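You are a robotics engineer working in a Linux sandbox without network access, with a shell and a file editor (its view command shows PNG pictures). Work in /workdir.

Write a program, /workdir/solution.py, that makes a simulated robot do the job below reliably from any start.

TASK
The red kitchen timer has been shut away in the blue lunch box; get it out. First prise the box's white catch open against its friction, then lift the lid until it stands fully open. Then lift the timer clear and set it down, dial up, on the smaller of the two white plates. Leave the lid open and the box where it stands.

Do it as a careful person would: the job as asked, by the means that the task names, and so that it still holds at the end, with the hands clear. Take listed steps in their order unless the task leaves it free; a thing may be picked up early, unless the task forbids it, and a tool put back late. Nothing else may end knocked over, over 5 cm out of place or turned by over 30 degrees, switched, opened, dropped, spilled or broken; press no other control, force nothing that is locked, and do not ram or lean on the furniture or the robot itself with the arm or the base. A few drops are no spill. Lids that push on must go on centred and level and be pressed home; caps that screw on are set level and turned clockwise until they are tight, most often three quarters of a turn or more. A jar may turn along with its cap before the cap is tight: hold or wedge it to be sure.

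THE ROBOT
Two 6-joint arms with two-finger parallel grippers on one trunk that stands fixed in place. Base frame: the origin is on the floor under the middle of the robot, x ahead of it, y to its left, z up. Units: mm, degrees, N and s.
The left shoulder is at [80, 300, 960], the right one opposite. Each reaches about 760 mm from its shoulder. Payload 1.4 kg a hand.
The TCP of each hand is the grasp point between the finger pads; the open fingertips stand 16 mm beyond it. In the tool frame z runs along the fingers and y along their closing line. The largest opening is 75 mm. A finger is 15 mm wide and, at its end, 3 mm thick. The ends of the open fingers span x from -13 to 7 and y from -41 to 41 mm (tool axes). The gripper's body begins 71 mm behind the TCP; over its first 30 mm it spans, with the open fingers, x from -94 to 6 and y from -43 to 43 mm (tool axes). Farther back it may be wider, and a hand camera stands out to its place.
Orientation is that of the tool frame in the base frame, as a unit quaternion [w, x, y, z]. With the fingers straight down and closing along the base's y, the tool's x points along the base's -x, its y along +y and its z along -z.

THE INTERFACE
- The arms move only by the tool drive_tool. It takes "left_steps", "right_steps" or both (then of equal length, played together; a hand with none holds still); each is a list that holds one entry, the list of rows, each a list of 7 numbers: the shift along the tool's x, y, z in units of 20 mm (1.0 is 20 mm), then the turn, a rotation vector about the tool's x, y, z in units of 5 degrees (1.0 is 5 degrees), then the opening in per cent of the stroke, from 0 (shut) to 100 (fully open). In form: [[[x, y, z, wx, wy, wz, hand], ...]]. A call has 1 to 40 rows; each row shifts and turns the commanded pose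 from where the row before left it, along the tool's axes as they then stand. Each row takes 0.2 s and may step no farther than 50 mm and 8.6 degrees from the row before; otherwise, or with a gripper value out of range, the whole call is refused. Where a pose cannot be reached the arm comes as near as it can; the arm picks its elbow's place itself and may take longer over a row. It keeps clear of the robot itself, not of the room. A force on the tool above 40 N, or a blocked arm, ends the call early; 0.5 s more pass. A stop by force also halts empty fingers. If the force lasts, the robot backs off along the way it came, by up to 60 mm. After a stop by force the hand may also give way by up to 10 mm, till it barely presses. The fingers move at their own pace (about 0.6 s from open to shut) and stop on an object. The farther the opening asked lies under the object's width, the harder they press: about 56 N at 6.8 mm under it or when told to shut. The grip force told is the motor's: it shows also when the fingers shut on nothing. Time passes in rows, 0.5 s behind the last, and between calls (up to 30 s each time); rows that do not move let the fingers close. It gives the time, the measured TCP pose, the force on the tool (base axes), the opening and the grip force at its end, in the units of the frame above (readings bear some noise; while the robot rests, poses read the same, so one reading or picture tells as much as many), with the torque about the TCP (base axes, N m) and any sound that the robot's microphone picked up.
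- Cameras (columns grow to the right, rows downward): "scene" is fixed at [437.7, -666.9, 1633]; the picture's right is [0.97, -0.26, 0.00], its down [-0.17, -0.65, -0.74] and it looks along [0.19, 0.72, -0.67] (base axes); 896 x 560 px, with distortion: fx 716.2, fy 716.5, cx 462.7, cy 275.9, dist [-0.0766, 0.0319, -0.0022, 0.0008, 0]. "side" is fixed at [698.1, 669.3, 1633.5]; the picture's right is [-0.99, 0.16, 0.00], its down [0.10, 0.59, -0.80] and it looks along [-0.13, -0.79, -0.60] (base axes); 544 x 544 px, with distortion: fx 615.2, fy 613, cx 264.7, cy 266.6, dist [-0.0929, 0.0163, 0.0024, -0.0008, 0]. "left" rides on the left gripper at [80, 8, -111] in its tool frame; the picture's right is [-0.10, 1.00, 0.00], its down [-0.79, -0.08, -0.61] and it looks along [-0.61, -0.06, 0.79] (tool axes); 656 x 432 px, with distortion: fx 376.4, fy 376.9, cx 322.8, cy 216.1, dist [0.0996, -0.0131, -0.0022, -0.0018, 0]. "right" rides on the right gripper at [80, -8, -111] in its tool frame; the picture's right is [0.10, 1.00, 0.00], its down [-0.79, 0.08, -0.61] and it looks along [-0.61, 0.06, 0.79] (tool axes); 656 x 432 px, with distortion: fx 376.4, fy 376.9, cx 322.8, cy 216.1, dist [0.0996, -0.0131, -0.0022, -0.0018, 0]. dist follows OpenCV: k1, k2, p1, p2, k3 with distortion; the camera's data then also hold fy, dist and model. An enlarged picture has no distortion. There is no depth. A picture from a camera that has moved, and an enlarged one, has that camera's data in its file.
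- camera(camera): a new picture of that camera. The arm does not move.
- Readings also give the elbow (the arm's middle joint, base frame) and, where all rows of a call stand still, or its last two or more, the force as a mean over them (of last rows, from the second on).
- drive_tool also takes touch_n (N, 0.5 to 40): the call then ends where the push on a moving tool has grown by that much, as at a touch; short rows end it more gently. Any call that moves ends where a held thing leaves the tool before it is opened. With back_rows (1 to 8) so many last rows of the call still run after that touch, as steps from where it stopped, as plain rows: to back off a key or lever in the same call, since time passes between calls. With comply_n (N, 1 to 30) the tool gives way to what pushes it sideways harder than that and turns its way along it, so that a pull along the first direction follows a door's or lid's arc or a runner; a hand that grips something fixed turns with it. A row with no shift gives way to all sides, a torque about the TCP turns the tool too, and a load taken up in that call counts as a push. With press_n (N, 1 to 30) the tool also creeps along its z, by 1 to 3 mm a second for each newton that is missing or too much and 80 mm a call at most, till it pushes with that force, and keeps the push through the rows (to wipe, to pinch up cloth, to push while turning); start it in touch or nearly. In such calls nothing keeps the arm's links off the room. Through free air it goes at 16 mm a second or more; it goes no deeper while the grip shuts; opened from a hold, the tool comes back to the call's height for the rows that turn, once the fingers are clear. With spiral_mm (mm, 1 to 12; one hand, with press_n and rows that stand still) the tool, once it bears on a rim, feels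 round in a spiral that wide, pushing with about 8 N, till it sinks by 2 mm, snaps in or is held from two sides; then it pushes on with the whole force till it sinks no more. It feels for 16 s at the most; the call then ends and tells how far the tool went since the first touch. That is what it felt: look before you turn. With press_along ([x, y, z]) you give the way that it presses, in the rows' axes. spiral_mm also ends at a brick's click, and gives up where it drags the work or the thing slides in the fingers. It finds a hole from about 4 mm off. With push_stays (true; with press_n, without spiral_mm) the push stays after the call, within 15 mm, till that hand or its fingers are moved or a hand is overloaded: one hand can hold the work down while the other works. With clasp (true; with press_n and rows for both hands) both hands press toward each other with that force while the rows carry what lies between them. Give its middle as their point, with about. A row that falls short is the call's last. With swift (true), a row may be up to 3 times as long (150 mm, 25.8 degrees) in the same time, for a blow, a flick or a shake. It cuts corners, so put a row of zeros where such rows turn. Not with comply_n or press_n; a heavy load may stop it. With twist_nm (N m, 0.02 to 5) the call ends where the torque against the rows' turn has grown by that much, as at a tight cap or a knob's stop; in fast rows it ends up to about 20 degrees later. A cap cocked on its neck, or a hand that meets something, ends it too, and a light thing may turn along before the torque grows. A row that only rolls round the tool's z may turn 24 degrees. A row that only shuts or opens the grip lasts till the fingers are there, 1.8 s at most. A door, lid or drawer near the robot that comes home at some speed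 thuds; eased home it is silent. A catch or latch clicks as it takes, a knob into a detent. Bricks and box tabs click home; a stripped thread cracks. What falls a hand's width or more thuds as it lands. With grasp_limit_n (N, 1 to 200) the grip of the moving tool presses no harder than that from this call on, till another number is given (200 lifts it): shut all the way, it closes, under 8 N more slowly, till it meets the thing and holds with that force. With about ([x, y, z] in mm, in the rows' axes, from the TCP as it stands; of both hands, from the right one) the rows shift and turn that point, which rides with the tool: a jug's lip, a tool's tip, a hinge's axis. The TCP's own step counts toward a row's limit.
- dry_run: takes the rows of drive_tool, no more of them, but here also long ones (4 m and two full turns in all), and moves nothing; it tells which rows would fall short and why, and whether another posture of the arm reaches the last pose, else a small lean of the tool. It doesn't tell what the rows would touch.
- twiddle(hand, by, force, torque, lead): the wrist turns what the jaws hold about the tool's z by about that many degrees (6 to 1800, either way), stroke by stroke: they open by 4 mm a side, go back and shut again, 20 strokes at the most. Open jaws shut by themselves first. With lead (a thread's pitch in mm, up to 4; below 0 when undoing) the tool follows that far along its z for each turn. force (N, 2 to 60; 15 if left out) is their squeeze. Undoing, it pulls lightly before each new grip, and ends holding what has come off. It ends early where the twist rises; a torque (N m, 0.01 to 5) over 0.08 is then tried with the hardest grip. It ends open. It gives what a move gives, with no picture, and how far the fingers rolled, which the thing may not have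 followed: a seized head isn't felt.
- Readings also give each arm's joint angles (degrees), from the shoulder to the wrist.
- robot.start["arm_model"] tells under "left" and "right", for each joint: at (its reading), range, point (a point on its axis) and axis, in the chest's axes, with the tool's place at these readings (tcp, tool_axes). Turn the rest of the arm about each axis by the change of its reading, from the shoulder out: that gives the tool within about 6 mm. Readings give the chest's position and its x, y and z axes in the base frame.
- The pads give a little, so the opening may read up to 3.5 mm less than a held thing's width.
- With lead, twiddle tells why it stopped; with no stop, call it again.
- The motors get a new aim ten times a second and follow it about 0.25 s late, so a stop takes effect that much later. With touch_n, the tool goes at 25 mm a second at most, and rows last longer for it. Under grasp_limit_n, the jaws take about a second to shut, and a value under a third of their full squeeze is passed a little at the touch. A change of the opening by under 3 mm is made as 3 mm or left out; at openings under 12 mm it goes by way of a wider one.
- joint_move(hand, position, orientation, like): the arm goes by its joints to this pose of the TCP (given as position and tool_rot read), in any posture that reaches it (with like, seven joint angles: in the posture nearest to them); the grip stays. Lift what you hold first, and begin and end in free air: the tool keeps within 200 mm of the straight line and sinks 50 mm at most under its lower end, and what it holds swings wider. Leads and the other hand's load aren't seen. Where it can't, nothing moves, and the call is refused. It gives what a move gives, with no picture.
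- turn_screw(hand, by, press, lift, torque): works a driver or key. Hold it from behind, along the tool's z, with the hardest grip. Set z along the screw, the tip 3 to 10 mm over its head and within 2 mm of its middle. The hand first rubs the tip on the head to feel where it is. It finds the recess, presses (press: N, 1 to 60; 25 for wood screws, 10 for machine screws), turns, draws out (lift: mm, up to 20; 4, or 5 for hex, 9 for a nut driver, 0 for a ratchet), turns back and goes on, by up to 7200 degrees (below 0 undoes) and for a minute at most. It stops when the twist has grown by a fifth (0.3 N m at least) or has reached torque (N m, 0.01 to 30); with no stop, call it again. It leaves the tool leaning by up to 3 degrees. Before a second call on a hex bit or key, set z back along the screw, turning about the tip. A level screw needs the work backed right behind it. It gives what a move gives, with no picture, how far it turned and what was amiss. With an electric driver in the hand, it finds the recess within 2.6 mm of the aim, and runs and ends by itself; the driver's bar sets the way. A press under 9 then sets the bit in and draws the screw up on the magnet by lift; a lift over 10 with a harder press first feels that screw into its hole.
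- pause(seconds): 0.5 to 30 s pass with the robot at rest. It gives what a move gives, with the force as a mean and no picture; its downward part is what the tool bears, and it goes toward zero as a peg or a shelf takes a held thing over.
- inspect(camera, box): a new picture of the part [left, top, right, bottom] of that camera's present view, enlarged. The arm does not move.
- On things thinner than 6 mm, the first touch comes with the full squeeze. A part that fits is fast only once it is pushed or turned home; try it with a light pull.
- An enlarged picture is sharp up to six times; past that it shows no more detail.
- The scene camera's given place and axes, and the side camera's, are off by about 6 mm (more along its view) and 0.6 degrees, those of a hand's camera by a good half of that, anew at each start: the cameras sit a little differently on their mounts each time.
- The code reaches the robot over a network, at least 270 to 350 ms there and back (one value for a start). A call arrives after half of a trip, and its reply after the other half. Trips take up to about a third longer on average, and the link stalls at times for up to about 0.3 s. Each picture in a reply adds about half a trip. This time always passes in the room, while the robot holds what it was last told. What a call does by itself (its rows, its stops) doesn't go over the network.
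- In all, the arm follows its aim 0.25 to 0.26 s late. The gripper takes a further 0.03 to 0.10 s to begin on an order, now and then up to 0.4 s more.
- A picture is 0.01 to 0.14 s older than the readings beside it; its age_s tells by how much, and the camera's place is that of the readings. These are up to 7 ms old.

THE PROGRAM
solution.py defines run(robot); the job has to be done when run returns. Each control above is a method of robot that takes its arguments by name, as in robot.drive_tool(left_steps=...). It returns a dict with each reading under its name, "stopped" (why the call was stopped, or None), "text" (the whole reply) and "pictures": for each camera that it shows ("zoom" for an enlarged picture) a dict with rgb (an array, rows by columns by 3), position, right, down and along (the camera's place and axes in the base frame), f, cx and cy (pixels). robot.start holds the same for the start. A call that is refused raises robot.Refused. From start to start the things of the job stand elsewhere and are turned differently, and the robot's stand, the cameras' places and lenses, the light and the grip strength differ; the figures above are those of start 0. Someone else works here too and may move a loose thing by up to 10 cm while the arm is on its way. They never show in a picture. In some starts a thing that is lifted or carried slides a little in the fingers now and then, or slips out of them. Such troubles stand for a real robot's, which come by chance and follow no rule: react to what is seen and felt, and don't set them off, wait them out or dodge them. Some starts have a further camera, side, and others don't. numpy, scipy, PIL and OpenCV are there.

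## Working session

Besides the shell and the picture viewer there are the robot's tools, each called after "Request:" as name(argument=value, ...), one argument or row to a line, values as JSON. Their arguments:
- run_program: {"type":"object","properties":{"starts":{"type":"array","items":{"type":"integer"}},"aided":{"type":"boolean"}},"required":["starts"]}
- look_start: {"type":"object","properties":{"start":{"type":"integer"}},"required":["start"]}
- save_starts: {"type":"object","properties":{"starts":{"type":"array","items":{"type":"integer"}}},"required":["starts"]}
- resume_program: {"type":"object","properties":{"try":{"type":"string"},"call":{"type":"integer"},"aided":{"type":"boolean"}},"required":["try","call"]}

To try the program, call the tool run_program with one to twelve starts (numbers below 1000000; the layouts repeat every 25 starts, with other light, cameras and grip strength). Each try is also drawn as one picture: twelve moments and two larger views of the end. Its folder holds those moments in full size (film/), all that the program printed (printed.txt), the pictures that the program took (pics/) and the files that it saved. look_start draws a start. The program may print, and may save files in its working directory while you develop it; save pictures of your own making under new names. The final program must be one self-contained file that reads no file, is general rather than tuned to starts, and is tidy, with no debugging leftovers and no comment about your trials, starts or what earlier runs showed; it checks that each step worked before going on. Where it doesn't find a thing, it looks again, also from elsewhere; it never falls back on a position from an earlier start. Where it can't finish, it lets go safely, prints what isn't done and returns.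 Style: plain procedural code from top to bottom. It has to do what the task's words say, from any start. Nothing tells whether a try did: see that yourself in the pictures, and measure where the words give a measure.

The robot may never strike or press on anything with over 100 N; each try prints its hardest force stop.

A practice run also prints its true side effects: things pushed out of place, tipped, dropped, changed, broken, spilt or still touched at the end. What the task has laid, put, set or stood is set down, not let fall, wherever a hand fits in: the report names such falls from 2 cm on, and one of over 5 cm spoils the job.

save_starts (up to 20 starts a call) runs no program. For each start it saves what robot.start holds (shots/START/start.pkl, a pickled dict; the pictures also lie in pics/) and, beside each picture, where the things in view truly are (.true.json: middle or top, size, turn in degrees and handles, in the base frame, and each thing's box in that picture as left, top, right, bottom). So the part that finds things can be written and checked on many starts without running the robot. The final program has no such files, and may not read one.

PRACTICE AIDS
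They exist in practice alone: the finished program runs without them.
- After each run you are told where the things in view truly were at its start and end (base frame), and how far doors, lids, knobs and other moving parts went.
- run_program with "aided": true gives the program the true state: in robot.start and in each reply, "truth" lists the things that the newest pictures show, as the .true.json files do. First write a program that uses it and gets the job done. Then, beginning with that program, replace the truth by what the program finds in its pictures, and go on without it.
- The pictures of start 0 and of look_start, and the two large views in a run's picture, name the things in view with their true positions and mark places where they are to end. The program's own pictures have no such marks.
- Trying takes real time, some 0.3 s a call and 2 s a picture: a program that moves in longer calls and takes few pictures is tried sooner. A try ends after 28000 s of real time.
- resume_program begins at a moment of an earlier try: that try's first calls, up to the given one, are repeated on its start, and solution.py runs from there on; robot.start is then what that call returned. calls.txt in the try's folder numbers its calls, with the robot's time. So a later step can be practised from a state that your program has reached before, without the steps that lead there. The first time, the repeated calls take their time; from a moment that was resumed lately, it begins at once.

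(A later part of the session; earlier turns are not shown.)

```bash
cd /workdir; ls; ls dev runs; wc dev/main.py; cat dev/main.py
```

```text
dev
pics
runs
shots
solution.py
start0
dev:
base.py
cam.py
dbg.py
exp.py
kin.py
lib.py
main.py
shape.py
show.py
t.py
tips.py
vis0.py

runs:
002_start0
003_start0
004_start0
005_start0
006_start0
007_start0
  579  3174 25532 dev/main.py
"""Open the lunch box (catch, then lid) and stand the kitchen timer on the small plate.

Poses are 4 x 4 matrices, lengths are in mm and angles in degrees. Things are found by fitting
their outlines to the pictures. The same fits tell how far a hand truly is from its reading.
"""
import cv2
import numpy as np
from scipy.ndimage import gaussian_filter1d, map_coordinates
from scipy.optimize import least_squares
from scipy.spatial.transform import Rotation


class Halt(Exception):
    """The job cannot go on; the text says why."""


# ---------------------------------------------------------------- geometry

def turn(vector):
    return Rotation.from_rotvec(vector, degrees=True).as_matrix()


def turn_vector(axes):
    return Rotation.from_matrix(axes).as_rotvec(degrees=True)


def frame(position, axes=np.eye(3)):
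    pose = np.eye(4)
    pose[:3, :3], pose[:3, 3] = axes, position
    return pose


def tool(position, pitch, yaw=0.0):
    """Tool pose with a level closing line; pitch 0 points down, 90 points ahead."""
    return frame(position, turn([0, 0, yaw]) @ turn([0, 180 - pitch, 0]))


def carry(pose, points):
    return np.asarray(points, float) @ pose[:3, :3].T + pose[:3, 3]


def nudge(pose, change):
    return frame(pose[:3, 3] + change[:3], turn(change[3:]) @ pose[:3, :3])


def gap(pose, goal):
    return np.r_[goal[:3, 3] - pose[:3, 3], turn_vector(goal[:3, :3] @ pose[:3, :3].T)]


def swing(pivot, vector):
    axes = turn(vector)
    return frame(pivot - axes @ pivot, axes)


def heading(pose):
    return np.degrees(np.arctan2(-pose[0, 1], pose[1, 1]))


def circle(radius, z):
    angles = np.radians(np.arange(0, 360, 6))
    return np.c_[radius * np.cos(angles), radius * np.sin(angles), np.full(len(angles), z)]


def box_ring(inset, z):
    angles = (np.repeat(np.arange(4), 8) + np.tile(np.linspace(0, 1, 8), 4)) * np.pi / 2
    corners = np.repeat([[1, 1], [-1, 1], [-1, -1], [1, -1]], 8, axis=0) * BOX_CORNER
    return np.c_[corners + (BOX_ROUND - inset) * np.c_[np.cos(angles), np.sin(angles)], np.full(32, z)]


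# ---------------------------------------------------------------- shapes

WORKTOP = 900.0

# Box frame: origin under its middle, x from the catch to the hinge, z up.
BOX_CORNER, BOX_ROUND = np.array([40.0, 76.0]), 29.0
BOX_FLOOR, BOX_RIM = 4.0, 43.0
TUB = np.vstack([box_ring(10.4, 0), box_ring(7, 4), box_ring(0, BOX_RIM)])
LID = np.vstack([box_ring(0, 44), box_ring(3, 66.5), box_ring(5.7, 70), box_ring(8, 72.3)])
SHUT_BOX = np.vstack([TUB, LID])
HINGE, LID_OPEN = np.array([71.0, 0, 44]), 105.0
LID_TAB, LID_RIM = np.array([-75.5, 0, 48]), np.array([-69.0, 0, 44])
CATCH = np.array([[x, y, z] for x, z in ((-79.5, 29), (-79.5, 59), (-71, 59), (-71, 56), (-76.5, 29)) for y in (-20, 20)])
CATCH_PIVOT, CATCH_OPEN, CATCH_WIDTH = np.array([-72.0, 0, 30]), 70.0, 40.0

# Timer and plate: origin under the middle.
TIMER_RADIUS, TIMER_GRIP = 31.0, 37.0
TIMER_CAP = np.vstack([circle(31, 50.5), circle(30.3, 54), circle(27.5, 58.5), circle(22, 62)])
PLATE_RADIUS, PLATE_FLOOR, PLATE_RIM = 99.3, 9.0, 19.0
PLATE = circle(PLATE_RADIUS, PLATE_RIM)

# Tool frame: outline of one open fingertip, and the finger's slanting edge.
FINGERTIP = np.array([[6, 44, 0], [6, 40.1, 16], [6, 37.5, 16], [-6, 37.5, 16], [-16, 37.5, 0]])
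FINGER_CORNER, FINGER_SLANT = np.array([-6.0, 0, 16]), np.array([-0.55, 0, -0.835])


# ---------------------------------------------------------------- arms
# An arm is a dict. "shift" and "skew" lead from its reading to its true pose, "mount" is the
# error of its camera's place, and "bias" and "sense" tell how its joints trail their command.

JOINTS = [0, 1, 3, 4, 5, 6]
JOINT_PLAY = np.array([0.15, 0.55, 0.45, 0.45, 0.2, 0.2])
PLANNING_MARGIN = np.array([4, 4, 14, 4, 4, 4.0])
FULL_OPENING = 75.0


def read_pose(reply, hand):
    w, x, y, z = reply[hand + "_tool_rot"]
    return frame(reply[hand + "_position"], Rotation.from_quat([x, y, z, w]).as_matrix())


def note(arm, reply):
    hand = arm["hand"]
    arm["read"] = read_pose(reply, hand)
    arm["joints"] = np.array(reply[hand + "_joint angles"])[JOINTS]
    arm["width"] = reply[hand + "_gripper_width"]


def new_arm(robot, hand):
    start = robot.start
    model = start["arm_model"][hand]
    chest = frame(start["chest position"], np.array(start["chest axes"]).T)
    axes = np.array(model["axis"])[JOINTS] @ chest[:3, :3].T
    arm = {"robot": robot, "hand": hand, "at": np.array(model["at"])[JOINTS], "range": np.array(model["range"])[JOINTS],
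           "points": carry(chest, np.array(model["point"])[JOINTS]), "axes": axes / np.linalg.norm(axes, axis=1)[:, None],
           "home": chest @ frame(model["tcp"], Rotation.from_matrix(np.array(model["tool_axes"]).T).as_matrix()),
           "command": read_pose(start, hand), "opening": FULL_OPENING, "bias": np.zeros(6), "sense": np.zeros(6),
           "shift": np.zeros(3), "skew": np.eye(3), "mount": np.zeros(3)}
    note(arm, start)
    return arm


def true_pose(arm):
    return frame(arm["read"][:3, 3] + arm["shift"], arm["read"][:3, :3] @ arm["skew"])


def as_read(arm, pose):
    return frame(pose[:3, 3] - arm["shift"], pose[:3, :3] @ arm["skew"].T)


def correct(arm, seen, known):
    """A thing known to stand at one pose was seen at another: put that down to the arm's reading."""
    pose = known @ np.linalg.inv(seen) @ true_pose(arm)
    arm["shift"] = pose[:3, 3] - arm["read"][:3, 3]
    arm["skew"] = arm["read"][:3, :3].T @ pose[:3, :3]


def forward(arm, joints):
    """Tool pose and Jacobian at these joint angles."""
    link, points, axes = np.eye(4), [], []
    for point, axis, angle in zip(arm["points"], arm["axes"], joints - arm["at"]):
        points.append(carry(link, point))
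        axes.append(link[:3, :3] @ axis)
        link = link @ swing(point, axis * angle)
    pose = link @ arm["home"]
    return pose, np.c_[np.radians(np.cross(axes, pose[:3, 3] - np.array(points))), axes].T


def inverse(arm, goal, joints, margin):
    """Joint angles and Jacobian for a pose, or None where it is out of reach."""
    weight = np.array([1, 1, 1, 4, 4, 4.0])
    for _ in range(25):
        pose, jacobian = forward(arm, joints)
        miss = gap(pose, goal) * weight
        if np.linalg.norm(miss) < 0.05:
            return joints, jacobian
        slope = jacobian * weight[:, None]
        change = np.linalg.solve(slope.T @ slope + 0.005 * np.eye(6), slope.T @ miss)
        change *= min(1, 20 / abs(change).max())
        joints = np.clip(joints + change, arm["range"][:, 0] + margin, arm["range"][:, 1] - margin)
    return None


def reaches(arm, pose):
    return inverse(arm, as_read(arm, pose), arm["at"], PLANNING_MARGIN) is not None


def bearing(arm, position):
    offset = position - arm["points"][0]
    return np.degrees(np.arctan2(offset[1], offset[0]))


def leaning(arm, position, pitch, yaw):
    """Tool pose at a position, pitched up as much further as the arm needs to reach it."""
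    for extra in range(0, 40, 2):
        if reaches(arm, tool(position, pitch + extra, yaw)):
            return tool(position, pitch + extra, yaw)
    raise Halt("the %s hand cannot reach %s" % (arm["hand"], np.round(position)))


def between(pose, goals, step, spin):
    for goal in goals:
        change = gap(pose, goal)
        count = int(np.ceil(max(np.linalg.norm(change[:3]) / step, np.linalg.norm(change[3:]) / spin, 1e-6)))
        for index in range(1, count + 1):
            yield nudge(pose, change * index / count)
        pose = goal


def send(arm, rows, **options):
    """Play rows. False where the arm was stopped or fell short."""
    for first in range(0, len(rows), 40):
        reply = arm["robot"].drive_tool(**{arm["hand"] + "_steps": [rows[first:first + 40]]}, **options)
        note(arm, reply)
        if reply["stopped"] or "out of reach" in reply["text"]:
            arm["command"], arm["sense"] = arm["read"], np.zeros(6)
            return False
    return True


def move(arm, goals, opening=None, step=25.0, free=True):
    """Pass through true poses, leading each joint by its friction. Moves in free air also learn that lead."""
    arm["opening"] = arm["opening"] if opening is None else opening
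    joints, command, sense, rows = arm["joints"], arm["command"], arm["sense"], []
    for pose in between(arm["read"], [as_read(arm, goal) for goal in goals], step, min(5.0, step / 1.5)):
        solved = inverse(arm, pose, joints, 0.0)
        if solved is None:
            raise Halt("the %s hand cannot reach %s" % (arm["hand"], np.round(pose[:3, 3])))
        sense = np.where(abs(solved[0] - joints) > 0.08, np.sign(solved[0] - joints), sense)
        joints, jacobian = solved
        for following in between(command, [nudge(pose, jacobian @ (arm["bias"] + sense * JOINT_PLAY))], 45, 8):
            local = np.linalg.inv(command) @ following
            rows.append(np.r_[local[:3, 3] / 20, turn_vector(local[:3, :3]) / 5, 100 * arm["opening"] / FULL_OPENING].tolist())
            command = following
    arm["command"], arm["sense"] = command, sense
    done = send(arm, rows)
    if done and free:
        miss = np.linalg.solve(jacobian, gap(arm["read"], pose))
        arm["bias"] = np.clip(arm["bias"] + 0.8 * np.clip(miss, -1, 1), -2.5, 2.5)
    return done


def settle(arm, goals, within=1.5, **options):
    """Move through free air and repeat the last pose until the hand rests on it."""
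    done = move(arm, goals, **options)
    for _ in range(5):
        miss = gap(true_pose(arm), goals[-1])
        if not done or max(np.linalg.norm(miss[:3]), np.linalg.norm(miss[3:])) < within:
            break
        done = move(arm, goals[-1:])
    return done


def grip(arm, opening, **options):
    arm["opening"] = opening
    send(arm, [[0, 0, 0, 0, 0, 0, 100 * opening / FULL_OPENING]] * 3, **options)


def rest_pose(arm):
    """Above worktop height and back from it, out of the way of the cameras and the other arm."""
    return tool(arm["home"][:3, 3] + [0, 0, 110], 15)


def withdraw(arm):
    """Rise clear of everything on the worktop and go to rest."""
    here, rest = true_pose(arm), rest_pose(arm)
    if np.linalg.norm(here[:3, 3] - rest[:3, 3]) < 130:
        move(arm, [rest])
        return
    back = here[:3, 3] - 40 * here[:3, 2]
    back[2] = max(back[2], WORKTOP + 125)
    pitch = np.degrees(np.arccos(-here[2, 2]))
    move(arm, [leaning(arm, back, pitch, heading(here)), leaning(arm, (back + rest[:3, 3]) / 2 + [0, 0, 15], 30, heading(here) / 2), rest])


# ---------------------------------------------------------------- pictures

def camera_pose(picture):
    axes = np.array([picture["right"], picture["down"], picture["along"]]).T
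    return frame(picture["position"], Rotation.from_matrix(axes).as_matrix())


def look(arm):
    picture = dict(arm["robot"].camera(camera=arm["hand"])["pictures"][arm["hand"]])
    picture["mounted"] = frame(arm["mount"]) @ np.linalg.inv(arm["read"]) @ camera_pose(picture)
    picture["pose"] = true_pose(arm) @ picture["mounted"]
    return picture


def room_pictures(robot):
    """New pictures of the fixed cameras, each taken only when it is asked for."""
    for name in ("scene", "side"):
        if name in robot.start["pictures"]:
            picture = dict(robot.camera(camera=name)["pictures"][name])
            picture["pose"] = camera_pose(picture)
            yield picture


def in_camera(picture, points):
    return (np.reshape(points, (-1, 3)) - picture["pose"][:3, 3]) @ picture["pose"][:3, :3]


def lens(picture):
    matrix = np.array([[picture["f"], 0, picture["cx"]], [0, picture.get("fy", picture["f"]), picture["cy"]], [0, 0, 1.0]])
    return matrix, np.array(picture.get("dist", np.zeros(5)), float)


def project(picture, points):
    seen = in_camera(picture, points)
    x, y = np.clip(seen[:, :2] / np.maximum(seen[:, 2:], 10), -1.4, 1.4).T
    matrix, (k1, k2, p1, p2, k3) = lens(picture)
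    r2 = x * x + y * y
    radial = 1 + r2 * (k1 + r2 * (k2 + r2 * k3))
    return np.c_[x * radial + 2 * p1 * x * y + p2 * (r2 + 2 * x * x),
                 y * radial + p1 * (r2 + 2 * y * y) + 2 * p2 * x * y, np.ones(len(x))] @ matrix[:2].T


def rays(picture, pixels):
    """Directions through pixels, scaled to a depth of one."""
    flat = cv2.undistortPoints(np.array(pixels, float).reshape(-1, 1, 2), *lens(picture)).reshape(-1, 2)
    return np.c_[flat, np.ones(len(flat))] @ picture["pose"][:3, :3].T


def at_height(picture, pixels, z):
    eye, directions = picture["pose"][:3, 3], rays(picture, pixels)
    return eye + directions * (z - eye[2]) / np.minimum(directions[:, 2:], -1e-6)


def sample(image, pixels):
    return map_coordinates(image, [pixels[..., 1], pixels[..., 0]], order=1, cval=np.nan)


def smooth(picture):
    return cv2.GaussianBlur(picture["rgb"].astype(np.float32), (0, 0), 0.7)


def blueness(picture):
    red, _, blue = cv2.split(smooth(picture))
    return (blue - red) / (blue + red + 20)


def redness(picture):
    red, green, _ = cv2.split(smooth(picture))
    return np.maximum(0, (red - green) / (red + green + 20))


def lightness(picture):
    return np.log(smooth(picture).mean(axis=2) + 8)


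def blobs(mask):
    """Pixel lists of a mask's patches, the largest first."""
    mask = cv2.morphologyEx(mask.astype(np.uint8), cv2.MORPH_OPEN, np.ones((3, 3), np.uint8))
    _, labels, stats, _ = cv2.connectedComponentsWithStats(mask)
    order = 1 + np.argsort(-stats[1:, cv2.CC_STAT_AREA])[:6]
    return [np.argwhere(labels == label)[:, ::-1].astype(float) for label in order]


# ---------------------------------------------------------------- outline fitting
# A part is (shape, score, spacing): shape(values) gives the corner points of a convex body, score is
# an image that is higher on the body than round it, and spacing is the step along its outline in pixels.

def outline(picture, points, spacing):
    """Marks along a convex body's outline: their weights on its points, their pixels and outward normals."""
    seen = in_camera(picture, points)
    flat = picture["f"] * np.clip(seen[:, :2] / np.maximum(seen[:, 2:], 10), -3, 3)
    first = cv2.convexHull(flat.astype(np.float32), returnPoints=False).ravel()
    second = np.roll(first, -1)
    lengths = np.linalg.norm(flat[second] - flat[first], axis=1)
    ends = np.r_[0, np.cumsum(lengths)]
    marks = np.arange(spacing / 2, ends[-1], spacing)
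    side = np.searchsorted(ends, marks) - 1
    share = (marks - ends[side]) / lengths[side]
    blend = np.zeros((len(marks), len(points)))
    blend[np.arange(len(marks)), first[side]] = 1 - share
    blend[np.arange(len(marks)), second[side]] = share
    pixels = project(picture, blend @ points)
    along = project(picture, blend @ points + 0.01 * (points[second[side]] - points[first[side]])) - pixels
    return blend, pixels, np.c_[along[:, 1], -along[:, 0]] / (np.linalg.norm(along, axis=1)[:, None] + 1e-12)


def find_edges(picture, points, score, spacing, reach):
    """The steepest fall of the score across each mark of an outline, and how many marks lie in the picture."""
    blend, pixels, normals = outline(picture, points, spacing)
    offsets = np.arange(-reach - 3, reach + 3.01, 0.5)
    values = sample(score, pixels[:, None] + normals[:, None] * offsets[:, None])
    fall = -6 * gaussian_filter1d(values, 2, axis=1, order=1)[:, 6:-6]
    inside = np.isfinite(fall).all(axis=1)
    fall = np.nan_to_num(fall)
    peak = fall[:, 1:-1].argmax(axis=1) + 1
    before, top, after = (fall[np.arange(len(peak)), peak + k] for k in (-1, 0, 1))
    found = inside & (top > 0.06) & (top >= before) & (top >= after)
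    offset = offsets[6:-6][peak] + 0.25 * (before - after) / np.minimum(before - 2 * top + after, -1e-9)
    return blend[found], (pixels + normals * offset[:, None])[found], normals[found], max(inside.sum(), len(inside) / 2, 1)


def fit_outlines(picture, parts, spread, start, reaches=(14, 9, 5, 3, 2)):
    """Values that lay the parts on their edges, and the share of each outline that matches."""
    spread, values = np.array(spread, float), np.array(start, float)

    def misses(trial):
        return [((project(picture, blend @ part[0](trial)) - pixels) * normals).sum(axis=1)
                for part, (blend, pixels, normals, _) in zip(parts, edges)]

    for reach in reaches:
        edges = [find_edges(picture, shape(values), score, spacing, reach) for shape, score, spacing in parts]
        values = least_squares(lambda trial: np.concatenate(misses(trial) + [(trial - start) / spread]),
                               values, loss="cauchy", f_scale=reach / 3, x_scale=spread, max_nfev=15).x
    return values, [(abs(miss) < 1.3).sum() / edge[3] for miss, edge in zip(misses(values), edges)]


def best_slide(picture, parts, values, radius, probe):
    """The slide across the picture, in pixels, that puts the parts' outlines on the most contrast."""
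    stride = max(1, probe // 2)
    slides = np.mgrid[-radius:radius + 1:stride, -radius:radius + 1:stride].reshape(2, -1).T
    total = np.zeros(len(slides))
    for shape, score, spacing in parts:
        _, pixels, normals = outline(picture, shape(values), 2 * spacing)
        inner, outer = (sample(score, slides[:, None] + pixels + depth * normals) for depth in (-probe, probe))
        total += np.nansum(np.clip(inner - outer, -0.3, 0.3), axis=1)
    return slides[total.argmax()]


def fit_pose(picture, parts, spread, middle, radius, **options):
    """Slide the parts to where they show in a hand's picture, then fit; the first three values are their shift."""
    start = np.zeros(len(spread))
    pixel = project(picture, middle) + best_slide(picture, parts, start, radius, 5)
    start[:3] = picture["pose"][:3, 3] + rays(picture, pixel)[0] * in_camera(picture, middle)[0, 2] - middle
    return fit_outlines(picture, parts, spread, start, **options)


def calibrate(arm):
    """Find the error of the hand camera's place from where it shows the open fingertips."""
    picture = look(arm)
    picture["pose"] = frame(-arm["mount"]) @ picture["mounted"]
    fingers, darkness = [FINGERTIP * [1, side, 1] for side in (-1, 1)], -lightness(picture)
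    parts = [(lambda values, finger=finger: finger - values, darkness, 1.5) for finger in fingers]
    tips = np.array([finger[2] for finger in fingers])
    seen = project(picture, tips) + [best_slide(picture, [part], np.zeros(3), 28, 2) for part in parts]
    rough = least_squares(lambda values: (project(picture, tips - values) - seen).ravel(), np.zeros(3)).x
    values, shares = fit_outlines(picture, parts, [8, 8, 8], rough, (3, 2, 2))
    found = min(shares) > 0.42 and np.linalg.norm(values) < 18
    if found:
        arm["mount"] = values
    return found


# ---------------------------------------------------------------- finding things with the fixed cameras

def in_workspace(point):
    return 350 < point[0] < 950 and abs(point[1]) < 600


def box_in_room(picture):
    """Pose of the shut box with its catch side toward the robot, or None."""
    blue = blueness(picture)
    for pixels in blobs(blue > 0.2):
        points = at_height(picture, pixels, WORKTOP + 45)
        middle = (np.percentile(points, 2, axis=0) + np.percentile(points, 98, axis=0)) / 2
        if not in_workspace(middle) or len(pixels) * (in_camera(picture, middle)[0, 2] / picture["f"]) ** 2 < 8000:
            continue

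        def placed(values):
            return frame(np.r_[middle[:2], WORKTOP] + values[:3], turn([0, 0, values[3]]))

        parts = [(lambda values: carry(placed(values), SHUT_BOX), blue, 3)]
        fits = [fit_outlines(picture, parts, [25, 25, 2, 25], [0, 0, 0, yaw], (22, 14, 8, 4, 3, 2)) for yaw in (0, -30, 30)]
        values, (share,) = max(fits, key=lambda fit: fit[1][0])
        if share > 0.35 and abs(values[3]) < 60:
            return placed(values)
    return None


def plate_in_room(picture):
    """Foot of the small plate: the circle of its size that is lighter than its surroundings all round."""
    light, cell = lightness(picture), 4.0
    xs, ys = np.arange(220, 1080, cell), np.arange(-730, 730, cell)
    grid = np.stack(np.meshgrid(xs, ys, [WORKTOP + PLATE_RIM], indexing="ij"), axis=-1)
    plan = sample(light, project(picture, grid)).reshape(len(xs), len(ys))
    border = 30

    def slid(point):
        i, j = np.round(point[:2] / cell).astype(int) + border
        return plan[i:i + len(xs) - 2 * border, j:j + len(ys) - 2 * border]

    contrasts = np.nan_to_num([slid(inner) - slid(outer) for inner, outer in zip(circle(PLATE_RADIUS - 8, 0), circle(PLATE_RADIUS + 8, 0))])
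    merit = np.clip(contrasts, -0.4, 0.4).mean(axis=0)
    i, j = np.unravel_index(merit.argmax(), merit.shape)
    foot = np.array([xs[i + border], ys[j + border], WORKTOP])
    parts = [(lambda values: (PLATE * [values[2], values[2], 1]) + foot + [values[0], values[1], 0], light, 3)]
    values, (share,) = fit_outlines(picture, parts, [10, 10, 0.03], [0, 0, 1], (6, 3, 2))
    if merit.max() < 0.22 or share < 0.55 or abs(values[2] - 1) > 0.06:
        return None
    return foot + [values[0], values[1], 0]


def timer_in_room(picture):
    """Rough foot of the timer from its red cap, or None."""
    for pixels in blobs(redness(picture) > 0.42):
        middle = at_height(picture, (pixels.min(axis=0) + pixels.max(axis=0)) / 2, WORKTOP + 60)[0]
        area = len(pixels) * (in_camera(picture, middle)[0, 2] / picture["f"]) ** 2
        if in_workspace(middle) and 400 < area < 4500:
            return np.r_[middle[:2], WORKTOP + BOX_FLOOR]
    return None


def survey(arms, finder, name):
    """Ask the fixed cameras; where they do not show the thing, take the arms out of the way and ask again."""
    for attempt in range(3):
        for picture in room_pictures(arms[0]["robot"]):
            found = finder(picture)
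            if found is not None:
                return found
        for arm in arms:
            withdraw(arm)
            if attempt:
                move(arm, [frame([-30, 0.4 * arm["home"][1, 3], 0]) @ rest_pose(arm)])
    raise Halt("the %s was not found" % name)


# ---------------------------------------------------------------- finding things with a hand camera

def catch_swing(angle):
    return swing(CATCH_PIVOT, [0, -angle, 0])


def lid_swing(angle):
    return swing(HINGE, [0, angle, 0])


def displaced(pose, middle, values):
    return frame(values[:3]) @ swing(middle, values[3:6]) @ pose


def see_shut_box(picture, box, angle):
    """Pose of the shut box and the angle of its catch as the picture shows them, or None."""
    blue, middle = blueness(picture), carry(box, CATCH_PIVOT)
    parts = [(lambda values: carry(displaced(box, middle, values), SHUT_BOX), blue, 5),
             (lambda values: carry(displaced(box, middle, values) @ catch_swing(angle + values[6]), CATCH), -blue, 2)]
    values, shares = fit_pose(picture, parts, [12, 12, 12, 4, 4, 4, 15], middle, 70, reaches=(24, 16, 10, 6, 3, 2))
    if shares[0] < 0.4 or shares[1] < 0.6:
        return None
    return displaced(box, middle, values), angle + values[6]


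def see_open_box(picture, box):
    """Pose of the open box and the angle of its lid as the picture shows them, or None."""
    blue, middle = blueness(picture), carry(box, [0, 0, BOX_RIM])
    parts = [(lambda values: carry(displaced(box, middle, values), TUB), blue, 4),
             (lambda values: carry(displaced(box, middle, values) @ lid_swing(LID_OPEN + values[6]), LID), blue, 4),
             (lambda values: carry(displaced(box, middle, values) @ catch_swing(CATCH_OPEN), CATCH), -blue, 3)]
    values, shares = fit_pose(picture, parts, [12, 12, 12, 3, 3, 3, 5], middle, 50)
    if shares[0] < 0.3 or shares[1] < 0.2:
        return None
    return displaced(box, middle, values), LID_OPEN + values[6]


def see_timer(picture, pose):
    """Foot of the timer, which is expected about at this pose, from its red cap; or None."""
    red, cap = redness(picture), carry(pose, TIMER_CAP)
    middle = cap.mean(axis=0)
    depth = in_camera(picture, middle)[0, 2]
    for pixels in blobs(red > 0.42):
        seen = picture["pose"][:3, 3] + rays(picture, pixels.mean(axis=0))[0] * depth
        if np.linalg.norm(seen - middle) > 110 or len(pixels) * (depth / picture["f"]) ** 2 < 150:
            continue
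        parts = [(lambda values: cap + values, red, 2)]
        values, (share,) = fit_outlines(picture, parts, [20, 20, 20], seen - middle, (20, 14, 8, 4, 3, 2))
        if share > 0.5:
            return pose[:3, 3] + values
    return None


def see_plate(picture, plate):
    """Pose of the small plate as the picture shows it, or None."""
    pose, middle = frame(plate), plate + [0, 0, PLATE_RIM]
    parts = [(lambda values: carry(displaced(pose, middle, values), PLATE), lightness(picture), 3)]
    values, (share,) = fit_pose(picture, parts, [12, 12, 12, 3, 3, 0.01], middle, 60)
    return displaced(pose, middle, values) if share > 0.45 else None


def worktop_edge(picture, box):
    """The x of the worktop's front edge: the first long line in front of the box. The box's front, if none shows."""
    front = carry(box, TUB)[:, 0].min()
    xs, ys = front - np.arange(15, 220), box[1, 3] + np.arange(-220, 221, 10)
    grid = np.stack(np.meshgrid(xs, ys, [WORKTOP], indexing="ij"), axis=-1)
    plan = sample(lightness(picture), project(picture, grid)).reshape(len(xs), len(ys))
    steps = abs(np.ma.median(np.ma.masked_invalid(plan[8:] - plan[:-8]), axis=1).filled(0))
    lines = np.flatnonzero(steps > 0.12)
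    return xs[lines[0] + 6] if len(lines) else front
```

```bash
cd /workdir; cat dev/dbg.py; cat dev/show.py; cat dev/t.py; cat dev/exp.py
```

```text
import pickle
np.set_printoptions(precision=1,suppress=True,linewidth=170)
LOG=[]
def keep(tag,picture,**extra):
    LOG.append((tag,picture,extra)); pickle.dump(LOG,open('log.pkl','wb'))
def truth(r): return {t['name']:t for t in r.get('truth',[])}
def status(arm,box,tag):
    r=arm['robot'].camera(camera='scene'); T=truth(r)
    p=np.linalg.inv(box)@true_pose(arm); z=p[:3,2]
    print(tag,'tcp',p[:3,3],'pitch %.0f'%np.degrees(np.arctan2(z[0],-z[2])),'w',arm['width'],arm['squeeze'],'F',arm['force'],
      {k.replace('lunch box','lb'):(v.get('now',v['centre']),v.get('yaw','')) for k,v in T.items() if k.startswith(('lunch','kitchen'))})
def zoom(robot,name,P,half):
    c=dict(robot.start['pictures'][name]); c['pose']=camera_frame(c)
    (u,v),=project(c,P); h=half*c['f']/in_camera(c,P)[0,2]
    H,W=c['rgb'].shape[:2]
    c=dict(robot.inspect(camera=name,box=[int(max(0,u-h*W/H)),int(max(0,v-h)),int(min(W,u+h*W/H)),int(min(H,v+h))])['pictures']['zoom']); c['pose']=camera_frame(c)
    return c
def locate(arm,box,catch=0,lid=True):
    pic=look(arm); blue=blueness(pic); c=carry(box,[-75,0,45])
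    M=lambda v: frame(v[:3])@swing(c,v[3:])@box
    C=carry(swing(CATCH_PIVOT,[0,-catch,0]),CATCH)
    v,q=fit_outlines(pic,[(lambda v:carry(M(v),BOX),blue,5),(lambda v:carry(M(v),C),-blue,2)],[10,10,10,4,4,4],reaches=(30,20,12,6,3,2))
    new=box@np.linalg.inv(M(v))@true_pose(arm)
    arm['shift']=new[:3,3]-arm['read'][:3,3]; arm['skew']=arm['read'][:3,:3].T@new[:3,:3]
    pic['pose']=new@pic['mounted']; keep('loc',pic,box=box)
    print('fit',v,np.array(q)*100,'shift',arm['shift'],'skew',turn_vector(arm['skew']))
def relocate(arm,box,catch):
    pic=look(arm); blue=blueness(pic); c=carry(box,[-75,0,45])
    M=lambda v: frame(v[:3])@swing(c,v[3:6])@box
    C=lambda v: carry(M(v)@swing(CATCH_PIVOT,[0,-catch-v[6],0]),CATCH)
    v,q=fit_outlines(pic,[(lambda v:carry(M(v),BOX),blue,5),(C,-blue,2)],[10,10,5,2,2,4,15],reaches=(30,20,12,6,3,2))
    keep('reloc',pic,box=M(v),catch=catch+v[6])
    print('refit',v,np.array(q)*100,'catch',catch+v[6])
    return M(v),catch+v[6]
import sys,glob,pickle,cv2,numpy as np
run=sys.argv[1] if len(sys.argv)>1 and sys.argv[1]!='-' else sorted(glob.glob('/workdir/runs/*'))[-1]
L=pickle.load(open(run+'/log.pkl','rb'))
sel=[int(a) for a in sys.argv[2:]] or range(len(L))
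ims=[]
for k in sel:
    tag,p,e=L[k]; im=(255*(p['rgb'][:,:,::-1]/255.)**0.8).astype(np.uint8)
    if 'mounted' in p: im=im[::-1,::-1]
    im=cv2.resize(im,(int(im.shape[1]*300/im.shape[0]),300),interpolation=cv2.INTER_AREA); im=np.pad(im,((0,0),(0,max(0,480-im.shape[1])),(0,0)))[:,:480].copy()
    cv2.putText(im,f'{k} {tag}',(4,18),0,.6,(0,255,255),2); ims.append(im)
while len(ims)%3: ims.append(0*ims[0])
cv2.imwrite('/tmp/a.png',np.vstack([np.hstack(ims[k:k+3]) for k in range(0,len(ims),3)]))
from main import *
import main, pickle, json, time
np.set_printoptions(precision=1,suppress=True,linewidth=170)
fo=main.fit_outlines; last=[]
def spy(*a,**k):
    r=fo(*a,**k); last.append(r); return r
main.fit_outlines=spy
for i in range(20):
    s=pickle.load(open(f'../shots/{i}/start.pkl','rb'))
    T={t['name']:t for n in ('scene','side') for t in json.load(open(f'../shots/{i}/pics/000_{n}.true.json'))['things']}
    out=[i]
    for n in ('scene','side'):
        p=dict(s['pictures'][n]); p['pose']=camera_pose(p); t=time.time()
        last.clear(); b=box_in_room(p); sb=max([l[1][0] for l in last]+[0]); last.clear(); pl=plate_in_room(p); sp=last[0]
        out+=['|',None if b is None else np.r_[b[:3,3]-(T['lunch box']['centre'][:2]+[900]),heading(b)],'%.2f'%sb,None if pl is None else pl[:2]-T['crumby side plate']['centre'][:2],'%.2f %.3f'%(sp[1][0],sp[0][2]),timer_in_room(p)]
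    print(*out)
print(time.time()-t)
def lidpt(a,r,h): return carry(swing(HINGE,[0,a,0]),HINGE+[-r,0,h])
def corner(p,pitch): return tool(p,pitch)@frame([6,0,-16])
def run(robot):
    R=new_arm(robot,'right'); T=truth(robot.start)
    box=frame(T['lunch box']['centre'][:2]+[900])
    move(R,[tool([400,-300,980],10)]); settle(R,[box@tool([-150,0,115],28)],within=3)
    locate(R,box)
    settle(R,[box@tool([-108,0,52],42)],opening=58)
    locate(R,box)
    settle(R,[box@tool([-100,0,51],41)])
    move(R,[box@tool([-90,0,50],41)],step=4,free=False)
    grip(R,0,grasp_limit_n=30); status(R,box,'grip')
    g=np.linalg.inv(box)@true_pose(R)
    move(R,[box@swing(CATCH_PIVOT,[0,-b,0])@g for b in np.arange(3,40,3)],free=False); status(R,box,'rot')
    grip(R,58)
    settle(R,[box@tool([-115,0,50],42)]); 
    box2,a=relocate(R,box,39)
    p=carry(swing(CATCH_PIVOT,[0,-a,0]),[-78,0,51])
    settle(R,[box2@tool(p,42)@frame([0,0,-8])]); keep('in',look(R))
    grip(R,0); status(R,box,'grip'); keep('z',zoom(robot,'side',carry(box,[-80,0,45]),60))
    g=np.linalg.inv(box2)@true_pose(R)
    move(R,[box2@swing(CATCH_PIVOT,[0,-b,0])@g for b in np.arange(3,73-a,3)],free=False); status(R,box,'rot')
    grip(R,58)
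    settle(R,[box2@tool([-118,0,55],42)]); 
    box,a=relocate(R,box2,70); keep('z',zoom(robot,'scene',carry(box,[-80,0,45]),60))
    settle(R,[box@corner([-85,0,38],80)]); status(R,box,'pre')
    move(R,[box@corner([-69,0,39],80)],step=4,free=False); status(R,box,'in'); keep('z',zoom(robot,'side',carry(box,[-80,0,45]),60))
    for a,r,h in ((5,140,3),(10,139,2),(20,128,-3),(35,122,0),(50,120,8),(60,120,12)):
        move(R,[box@corner(lidpt(a,r,h),80)],step=6,free=False); status(R,box,'lid%d'%a)
        if a in (10,35,60): keep('z',zoom(robot,'side',carry(box,[-20,0,75]),130))
    move(R,[box@corner(lidpt(50,120,8),80)],step=6,free=False); status(R,box,'back')
    for a,r,h in ((60,120,12),(70,120,20),(80,120,24),(90,115,24),(100,115,24)):
        move(R,[box@corner(lidpt(a,r,h),80)],step=6,free=False); status(R,box,'lid%d'%a)
    keep('z',zoom(robot,'side',carry(box,[20,0,75]),160))
    move(R,[box@tool([-20,0,170],70),box@tool([-110,0,140],40)],opening=75); status(R,box,'out')
    keep('in',look(R))
    move(R,[box@tool([-150,0,130],28)]); keep('in',look(R))
    move(R,[box@tool([-250,-100,130],28)])
    keep('z',zoom(robot,'side',carry(box,[0,0,35]),90)); keep('z',zoom(robot,'scene',carry(box,[0,0,35]),90))
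    print(truth(robot.camera(camera='scene'))['kitchen timer'])
```

```bash
cd /workdir/dev; python3 show.py 2>&1 | tail -3; ls ../runs/007_start0 ../runs/007_start0/pics | head -60; cat ../runs/007_start0/printed.txt | cut -c1-260; cat ../shots/0/pics/000_scene.true.json | head -80
```

```text
../runs/007_start0:
calls.txt
film
film.png
log.pkl
pics
printed.txt
solution.py

../runs/007_start0/pics:
000_left.json
000_left.png
000_right.json
000_right.png
000_scene.json
000_scene.png
000_side.json
000_side.png
004_right.json
004_right.png
013_right.json
013_right.png
020_scene.json
020_scene.png
022_scene.json
022_scene.png
025_right.json
025_right.png
034_right.json
034_right.png
036_scene.json
036_scene.png
037_zoom.json
037_zoom.png
039_scene.json
039_scene.png
044_right.json
044_right.png
045_zoom.json
045_zoom.png
047_scene.json
047_scene.png
049_scene.json
049_scene.png
050_zoom.json
050_zoom.png
052_scene.json
052_scene.png
054_scene.json
054_scene.png
055_zoom.json
055_zoom.png
057_scene.json
057_scene.png
059_scene.json
059_scene.png
060_zoom.json
060_zoom.png
062_scene.json
062_scene.png
fit [ 5.9 -0.5  4.7  2.7 -0.6 -2.2] [79.6 77.5] shift [-5.1  0.5 -3.8] skew [ 1.3  0.6 -3.2]
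fit [-1.2  1.9  1.8  0.1 -1.5  0. ] [73.9 72.3] shift [-3.8 -1.4 -4.7] skew [ 1.5  2.1 -3.2]
grip tcp [-92.5   1.   49.1] pitch 40 w 39.6 27.6 F [-2.6 -0.4  0.5] {'lb catch': (0.0, ''), 'lb lid': (-0.0, ''), 'kitchen timer': ([670.0, -219.0, 921.0], -90.0), 'lb': ([670.0, -219.0, 921.0], -90.0)}
rot tcp [-100.2    0.5   36.4] pitch 80 w 39.4 27.0 F [-1.2 -1.2  5.3] {'lb catch': (39.4, ''), 'lb lid': (-0.0, ''), 'kitchen timer': ([675.0, -220.0, 921.0], -90.0), 'lb': ([675.0, -220.0, 921.0], -90.0)}
refit [ 5.7 -1.6 -0.5 -0.   0.  -0.1 -0.5] [ 74.2 100. ] catch 38.503897968759354
grip tcp [-93.   -2.1  43.3] pitch 41 w 39.8 27.6 F [ 0.   0.2 -0.3] {'lb catch': (39.6, ''), 'lb lid': (-0.0, ''), 'kitchen timer': ([675.0, -220.0, 921.0], -89.0), 'lb': ([675.0, -220.0, 921.0], -89.0)}
rot tcp [-96.5  -1.3  30.6] pitch 75 w 39.8 27.9 F [-1.9 -0.5  3.9] {'lb catch': (70.0, ''), 'lb lid': (-0.0, ''), 'kitchen timer': ([678.0, -220.0, 924.0], -89.0), 'lb': ([678.0, -220.0, 924.0], -89.0)}
refit [ 2.4 -1.5  0.6  0.   0.1  0.6 -2.1] [ 73.3 100. ] catch 67.91747728425204
pre tcp [-101.7   -0.    35.1] pitch 80 w 57.6 0.1 F [ 0.  -1.2  5.1] {'lb catch': (70.0, ''), 'lb lid': (-0.0, ''), 'kitchen timer': ([676.0, -220.0, 921.0], -89.0), 'lb': ([678.0, -220.0, 921.0], -89.0)}
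in tcp [-87.5  -0.6  34.2] pitch 80 w 57.6 0.0 F [-5.2 -0.1  1.3] {'lb catch': (70.0, ''), 'lb lid': (-0.0, ''), 'kitchen timer': ([681.0, -220.0, 921.0], -88.0), 'lb': ([682.0, -220.0, 921.0], -89.0)}
lid5 tcp [-87.5  -1.   44.1] pitch 78 w 57.6 0.1 F [-1.7 -0.1 -4.5] {'lb catch': (70.0, ''), 'lb lid': (0.5, ''), 'kitchen timer': ([682.0, -220.0, 921.0], -88.0), 'lb': ([683.0, -220.0, 921.0], -89.0)}
lid10 tcp [-85.4  -2.3  55.2] pitch 78 w 57.6 0.1 F [-6.5  0.  -2. ] {'lb catch': (70.0, ''), 'lb lid': (5.3, ''), 'kitchen timer': ([683.0, -220.0, 921.0], -88.0), 'lb': ([685.0, -220.0, 921.0], -88.0)}
lid20 tcp [-68.7  -1.4  77.1] pitch 79 w 57.6 0.1 F [-3.2 -1.2  2.2] {'lb catch': (70.0, ''), 'lb lid': (13.9, ''), 'kitchen timer': ([696.0, -219.0, 921.0], -88.0), 'lb': ([698.0, -219.0, 921.0], -88.0)}
lid35 tcp [-47.   -0.  108.6] pitch 80 w 57.6 0.1 F [-10.8  -0.9  -0.3] {'lb catch': (70.0, ''), 'lb lid': (28.5, ''), 'kitchen timer': ([702.0, -218.0, 921.0], -88.0), 'lb': ([704.0, -218.0, 921.0], -88.0)}
lid50 tcp [-18.5   0.7 136.5] pitch 80 w 57.6 0.1 F [0.  1.6 1.5] {'lb catch': (70.0, ''), 'lb lid': (45.0, ''), 'kitchen timer': ([702.0, -218.0, 921.0], -88.0), 'lb': ([704.0, -218.0, 921.0], -88.0)}
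lid60 tcp [  4.    0.1 150.3] pitch 80 w 57.6 0.0 F [-7.  -0.4 -1.8] {'lb catch': (70.0, ''), 'lb lid': (55.8, ''), 'kitchen timer': ([702.0, -218.0, 921.0], -88.0), 'lb': ([704.0, -218.0, 921.0], -88.0)}
back tcp [-16.9   0.2 130.9] pitch 79 w 57.6 0.1 F [5.5 0.1 0.3] {'lb catch': (70.0, ''), 'lb lid': (44.1, ''), 'kitchen timer': ([702.0, -218.0, 921.0], -88.0), 'lb': ([704.0, -218.0, 921.0], -88.0)}
lid60 tcp [  3.8  -0.6 149.4] pitch 80 w 57.6 0.2 F [-10.9  -1.1  -1.9] {'lb catch': (70.0, ''), 'lb lid': (55.7, ''), 'kitchen timer': ([702.0, -218.0, 921.0], -88.0), 'lb': ([704.0, -218.0, 921.0], -88.0)}
lid70 tcp [ 31.9  -0.1 159.9] pitch 80 w 57.6 0.1 F [-10.3  -1.2  -2.5] {'lb catch': (70.0, ''), 'lb lid': (67.9, ''), 'kitchen timer': ([702.0, -218.0, 921.0], -88.0), 'lb': ([704.0, -218.0, 921.0], -88.0)}
lid80 tcp [ 57.5  -0.5 163.2] pitch 80 w 57.6 0.1 F [-11.6  -0.8  -2. ] {'lb catch': (70.0, ''), 'lb lid': (105.0, ''), 'kitchen timer': ([702.0, -218.0, 921.0], -88.0), 'lb': ([704.0, -218.0, 921.0], -88.0)}
lid90 tcp [ 78.9  -0.4 156.1] pitch 80 w 57.6 0.1 F [-11.1  -0.7  -2.4] {'lb catch': (70.0, ''), 'lb lid': (105.0, ''), 'kitchen timer': ([702.0, -218.0, 921.0], -88.0), 'lb': ([704.0, -218.0, 921.0], -88.0)}
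lid100 tcp [ 98.9  -2.2 150.9] pitch 81 w 57.6 0.1 F [-17.6  -1.2  -3.4] {'lb catch': (70.0, ''), 'lb lid': (105.0, ''), 'kitchen timer': ([702.0, -218.0, 921.0], -88.0), 'lb': ([704.0, -218.0, 921.0], -88.0)}
out tcp [-107.7    1.1  139.6] pitch 41 w 74.6 0.1 F [-0.1 -0.8  1. ] {'lb catch': (70.0, ''), 'lb lid': (105.0, ''), 'kitchen timer': ([702.0, -218.0, 921.0], -88.0), 'lb': ([704.0, -218.0, 921.0], -88.0)}
{'name': 'kitchen timer', 'centre': [702.0, -218.0, 921.0], 'size': [62.0, 62.0, 34.0], 'yaw': -88.0, 'tilt': 0, 'foot_top_z': [904.0, 938.0]}
{"time_s": 0.0, "things": [{"name": "lunch box catch", "centre": [594.0, -220.0, 944.0], "handles": [[592.0, -220.0, 956.0]], "moves": "turns", "axis": [0.0, -1.0, 0.0], "pivot": [598.0, -220.0, 930.0], "now": 0.0, "shut_open": [0.0, 70.0], "box": [486, 421, 504, 466]}, {"name": "lunch box lid", "centre": [667.0, -220.0, 967.0], "handles": [[598.0, -220.0, 950.0]], "moves": "turns", "axis": [0.0, 1.0, 0.0], "pivot": [741.0, -220.0, 944.0], "now": -0.0, "shut_open": [0.0, 105.0], "box": [480, 345, 644, 518]}, {"name": "crumby side plate", "centre": [671.0, 63.0, 910.0], "size": [200.0, 197.0, 20.0], "yaw": 171.0, "tilt": 0, "foot_top_z": [900.0, 920.0], "box": [420, 241, 556, 334]}, {"name": "lunch box", "centre": [670.0, -220.0, 921.0], "size": [210.0, 138.0, 43.0], "yaw": -90.0, "tilt": 0, "foot_top_z": [900.0, 943.0], "box": [480, 388, 641, 532]}, {"name": "cutlery unit drawer", "centre": [798.0, -180.0, 777.0], "handles": [[512.0, -180.0, 796.0]], "moves": "slides", "axis": [-1.0, 0.0, 0.0], "now": 0.0, "shut_open": [0.0, 565.0], "box": [418, 495, 453, 570]}]}
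```

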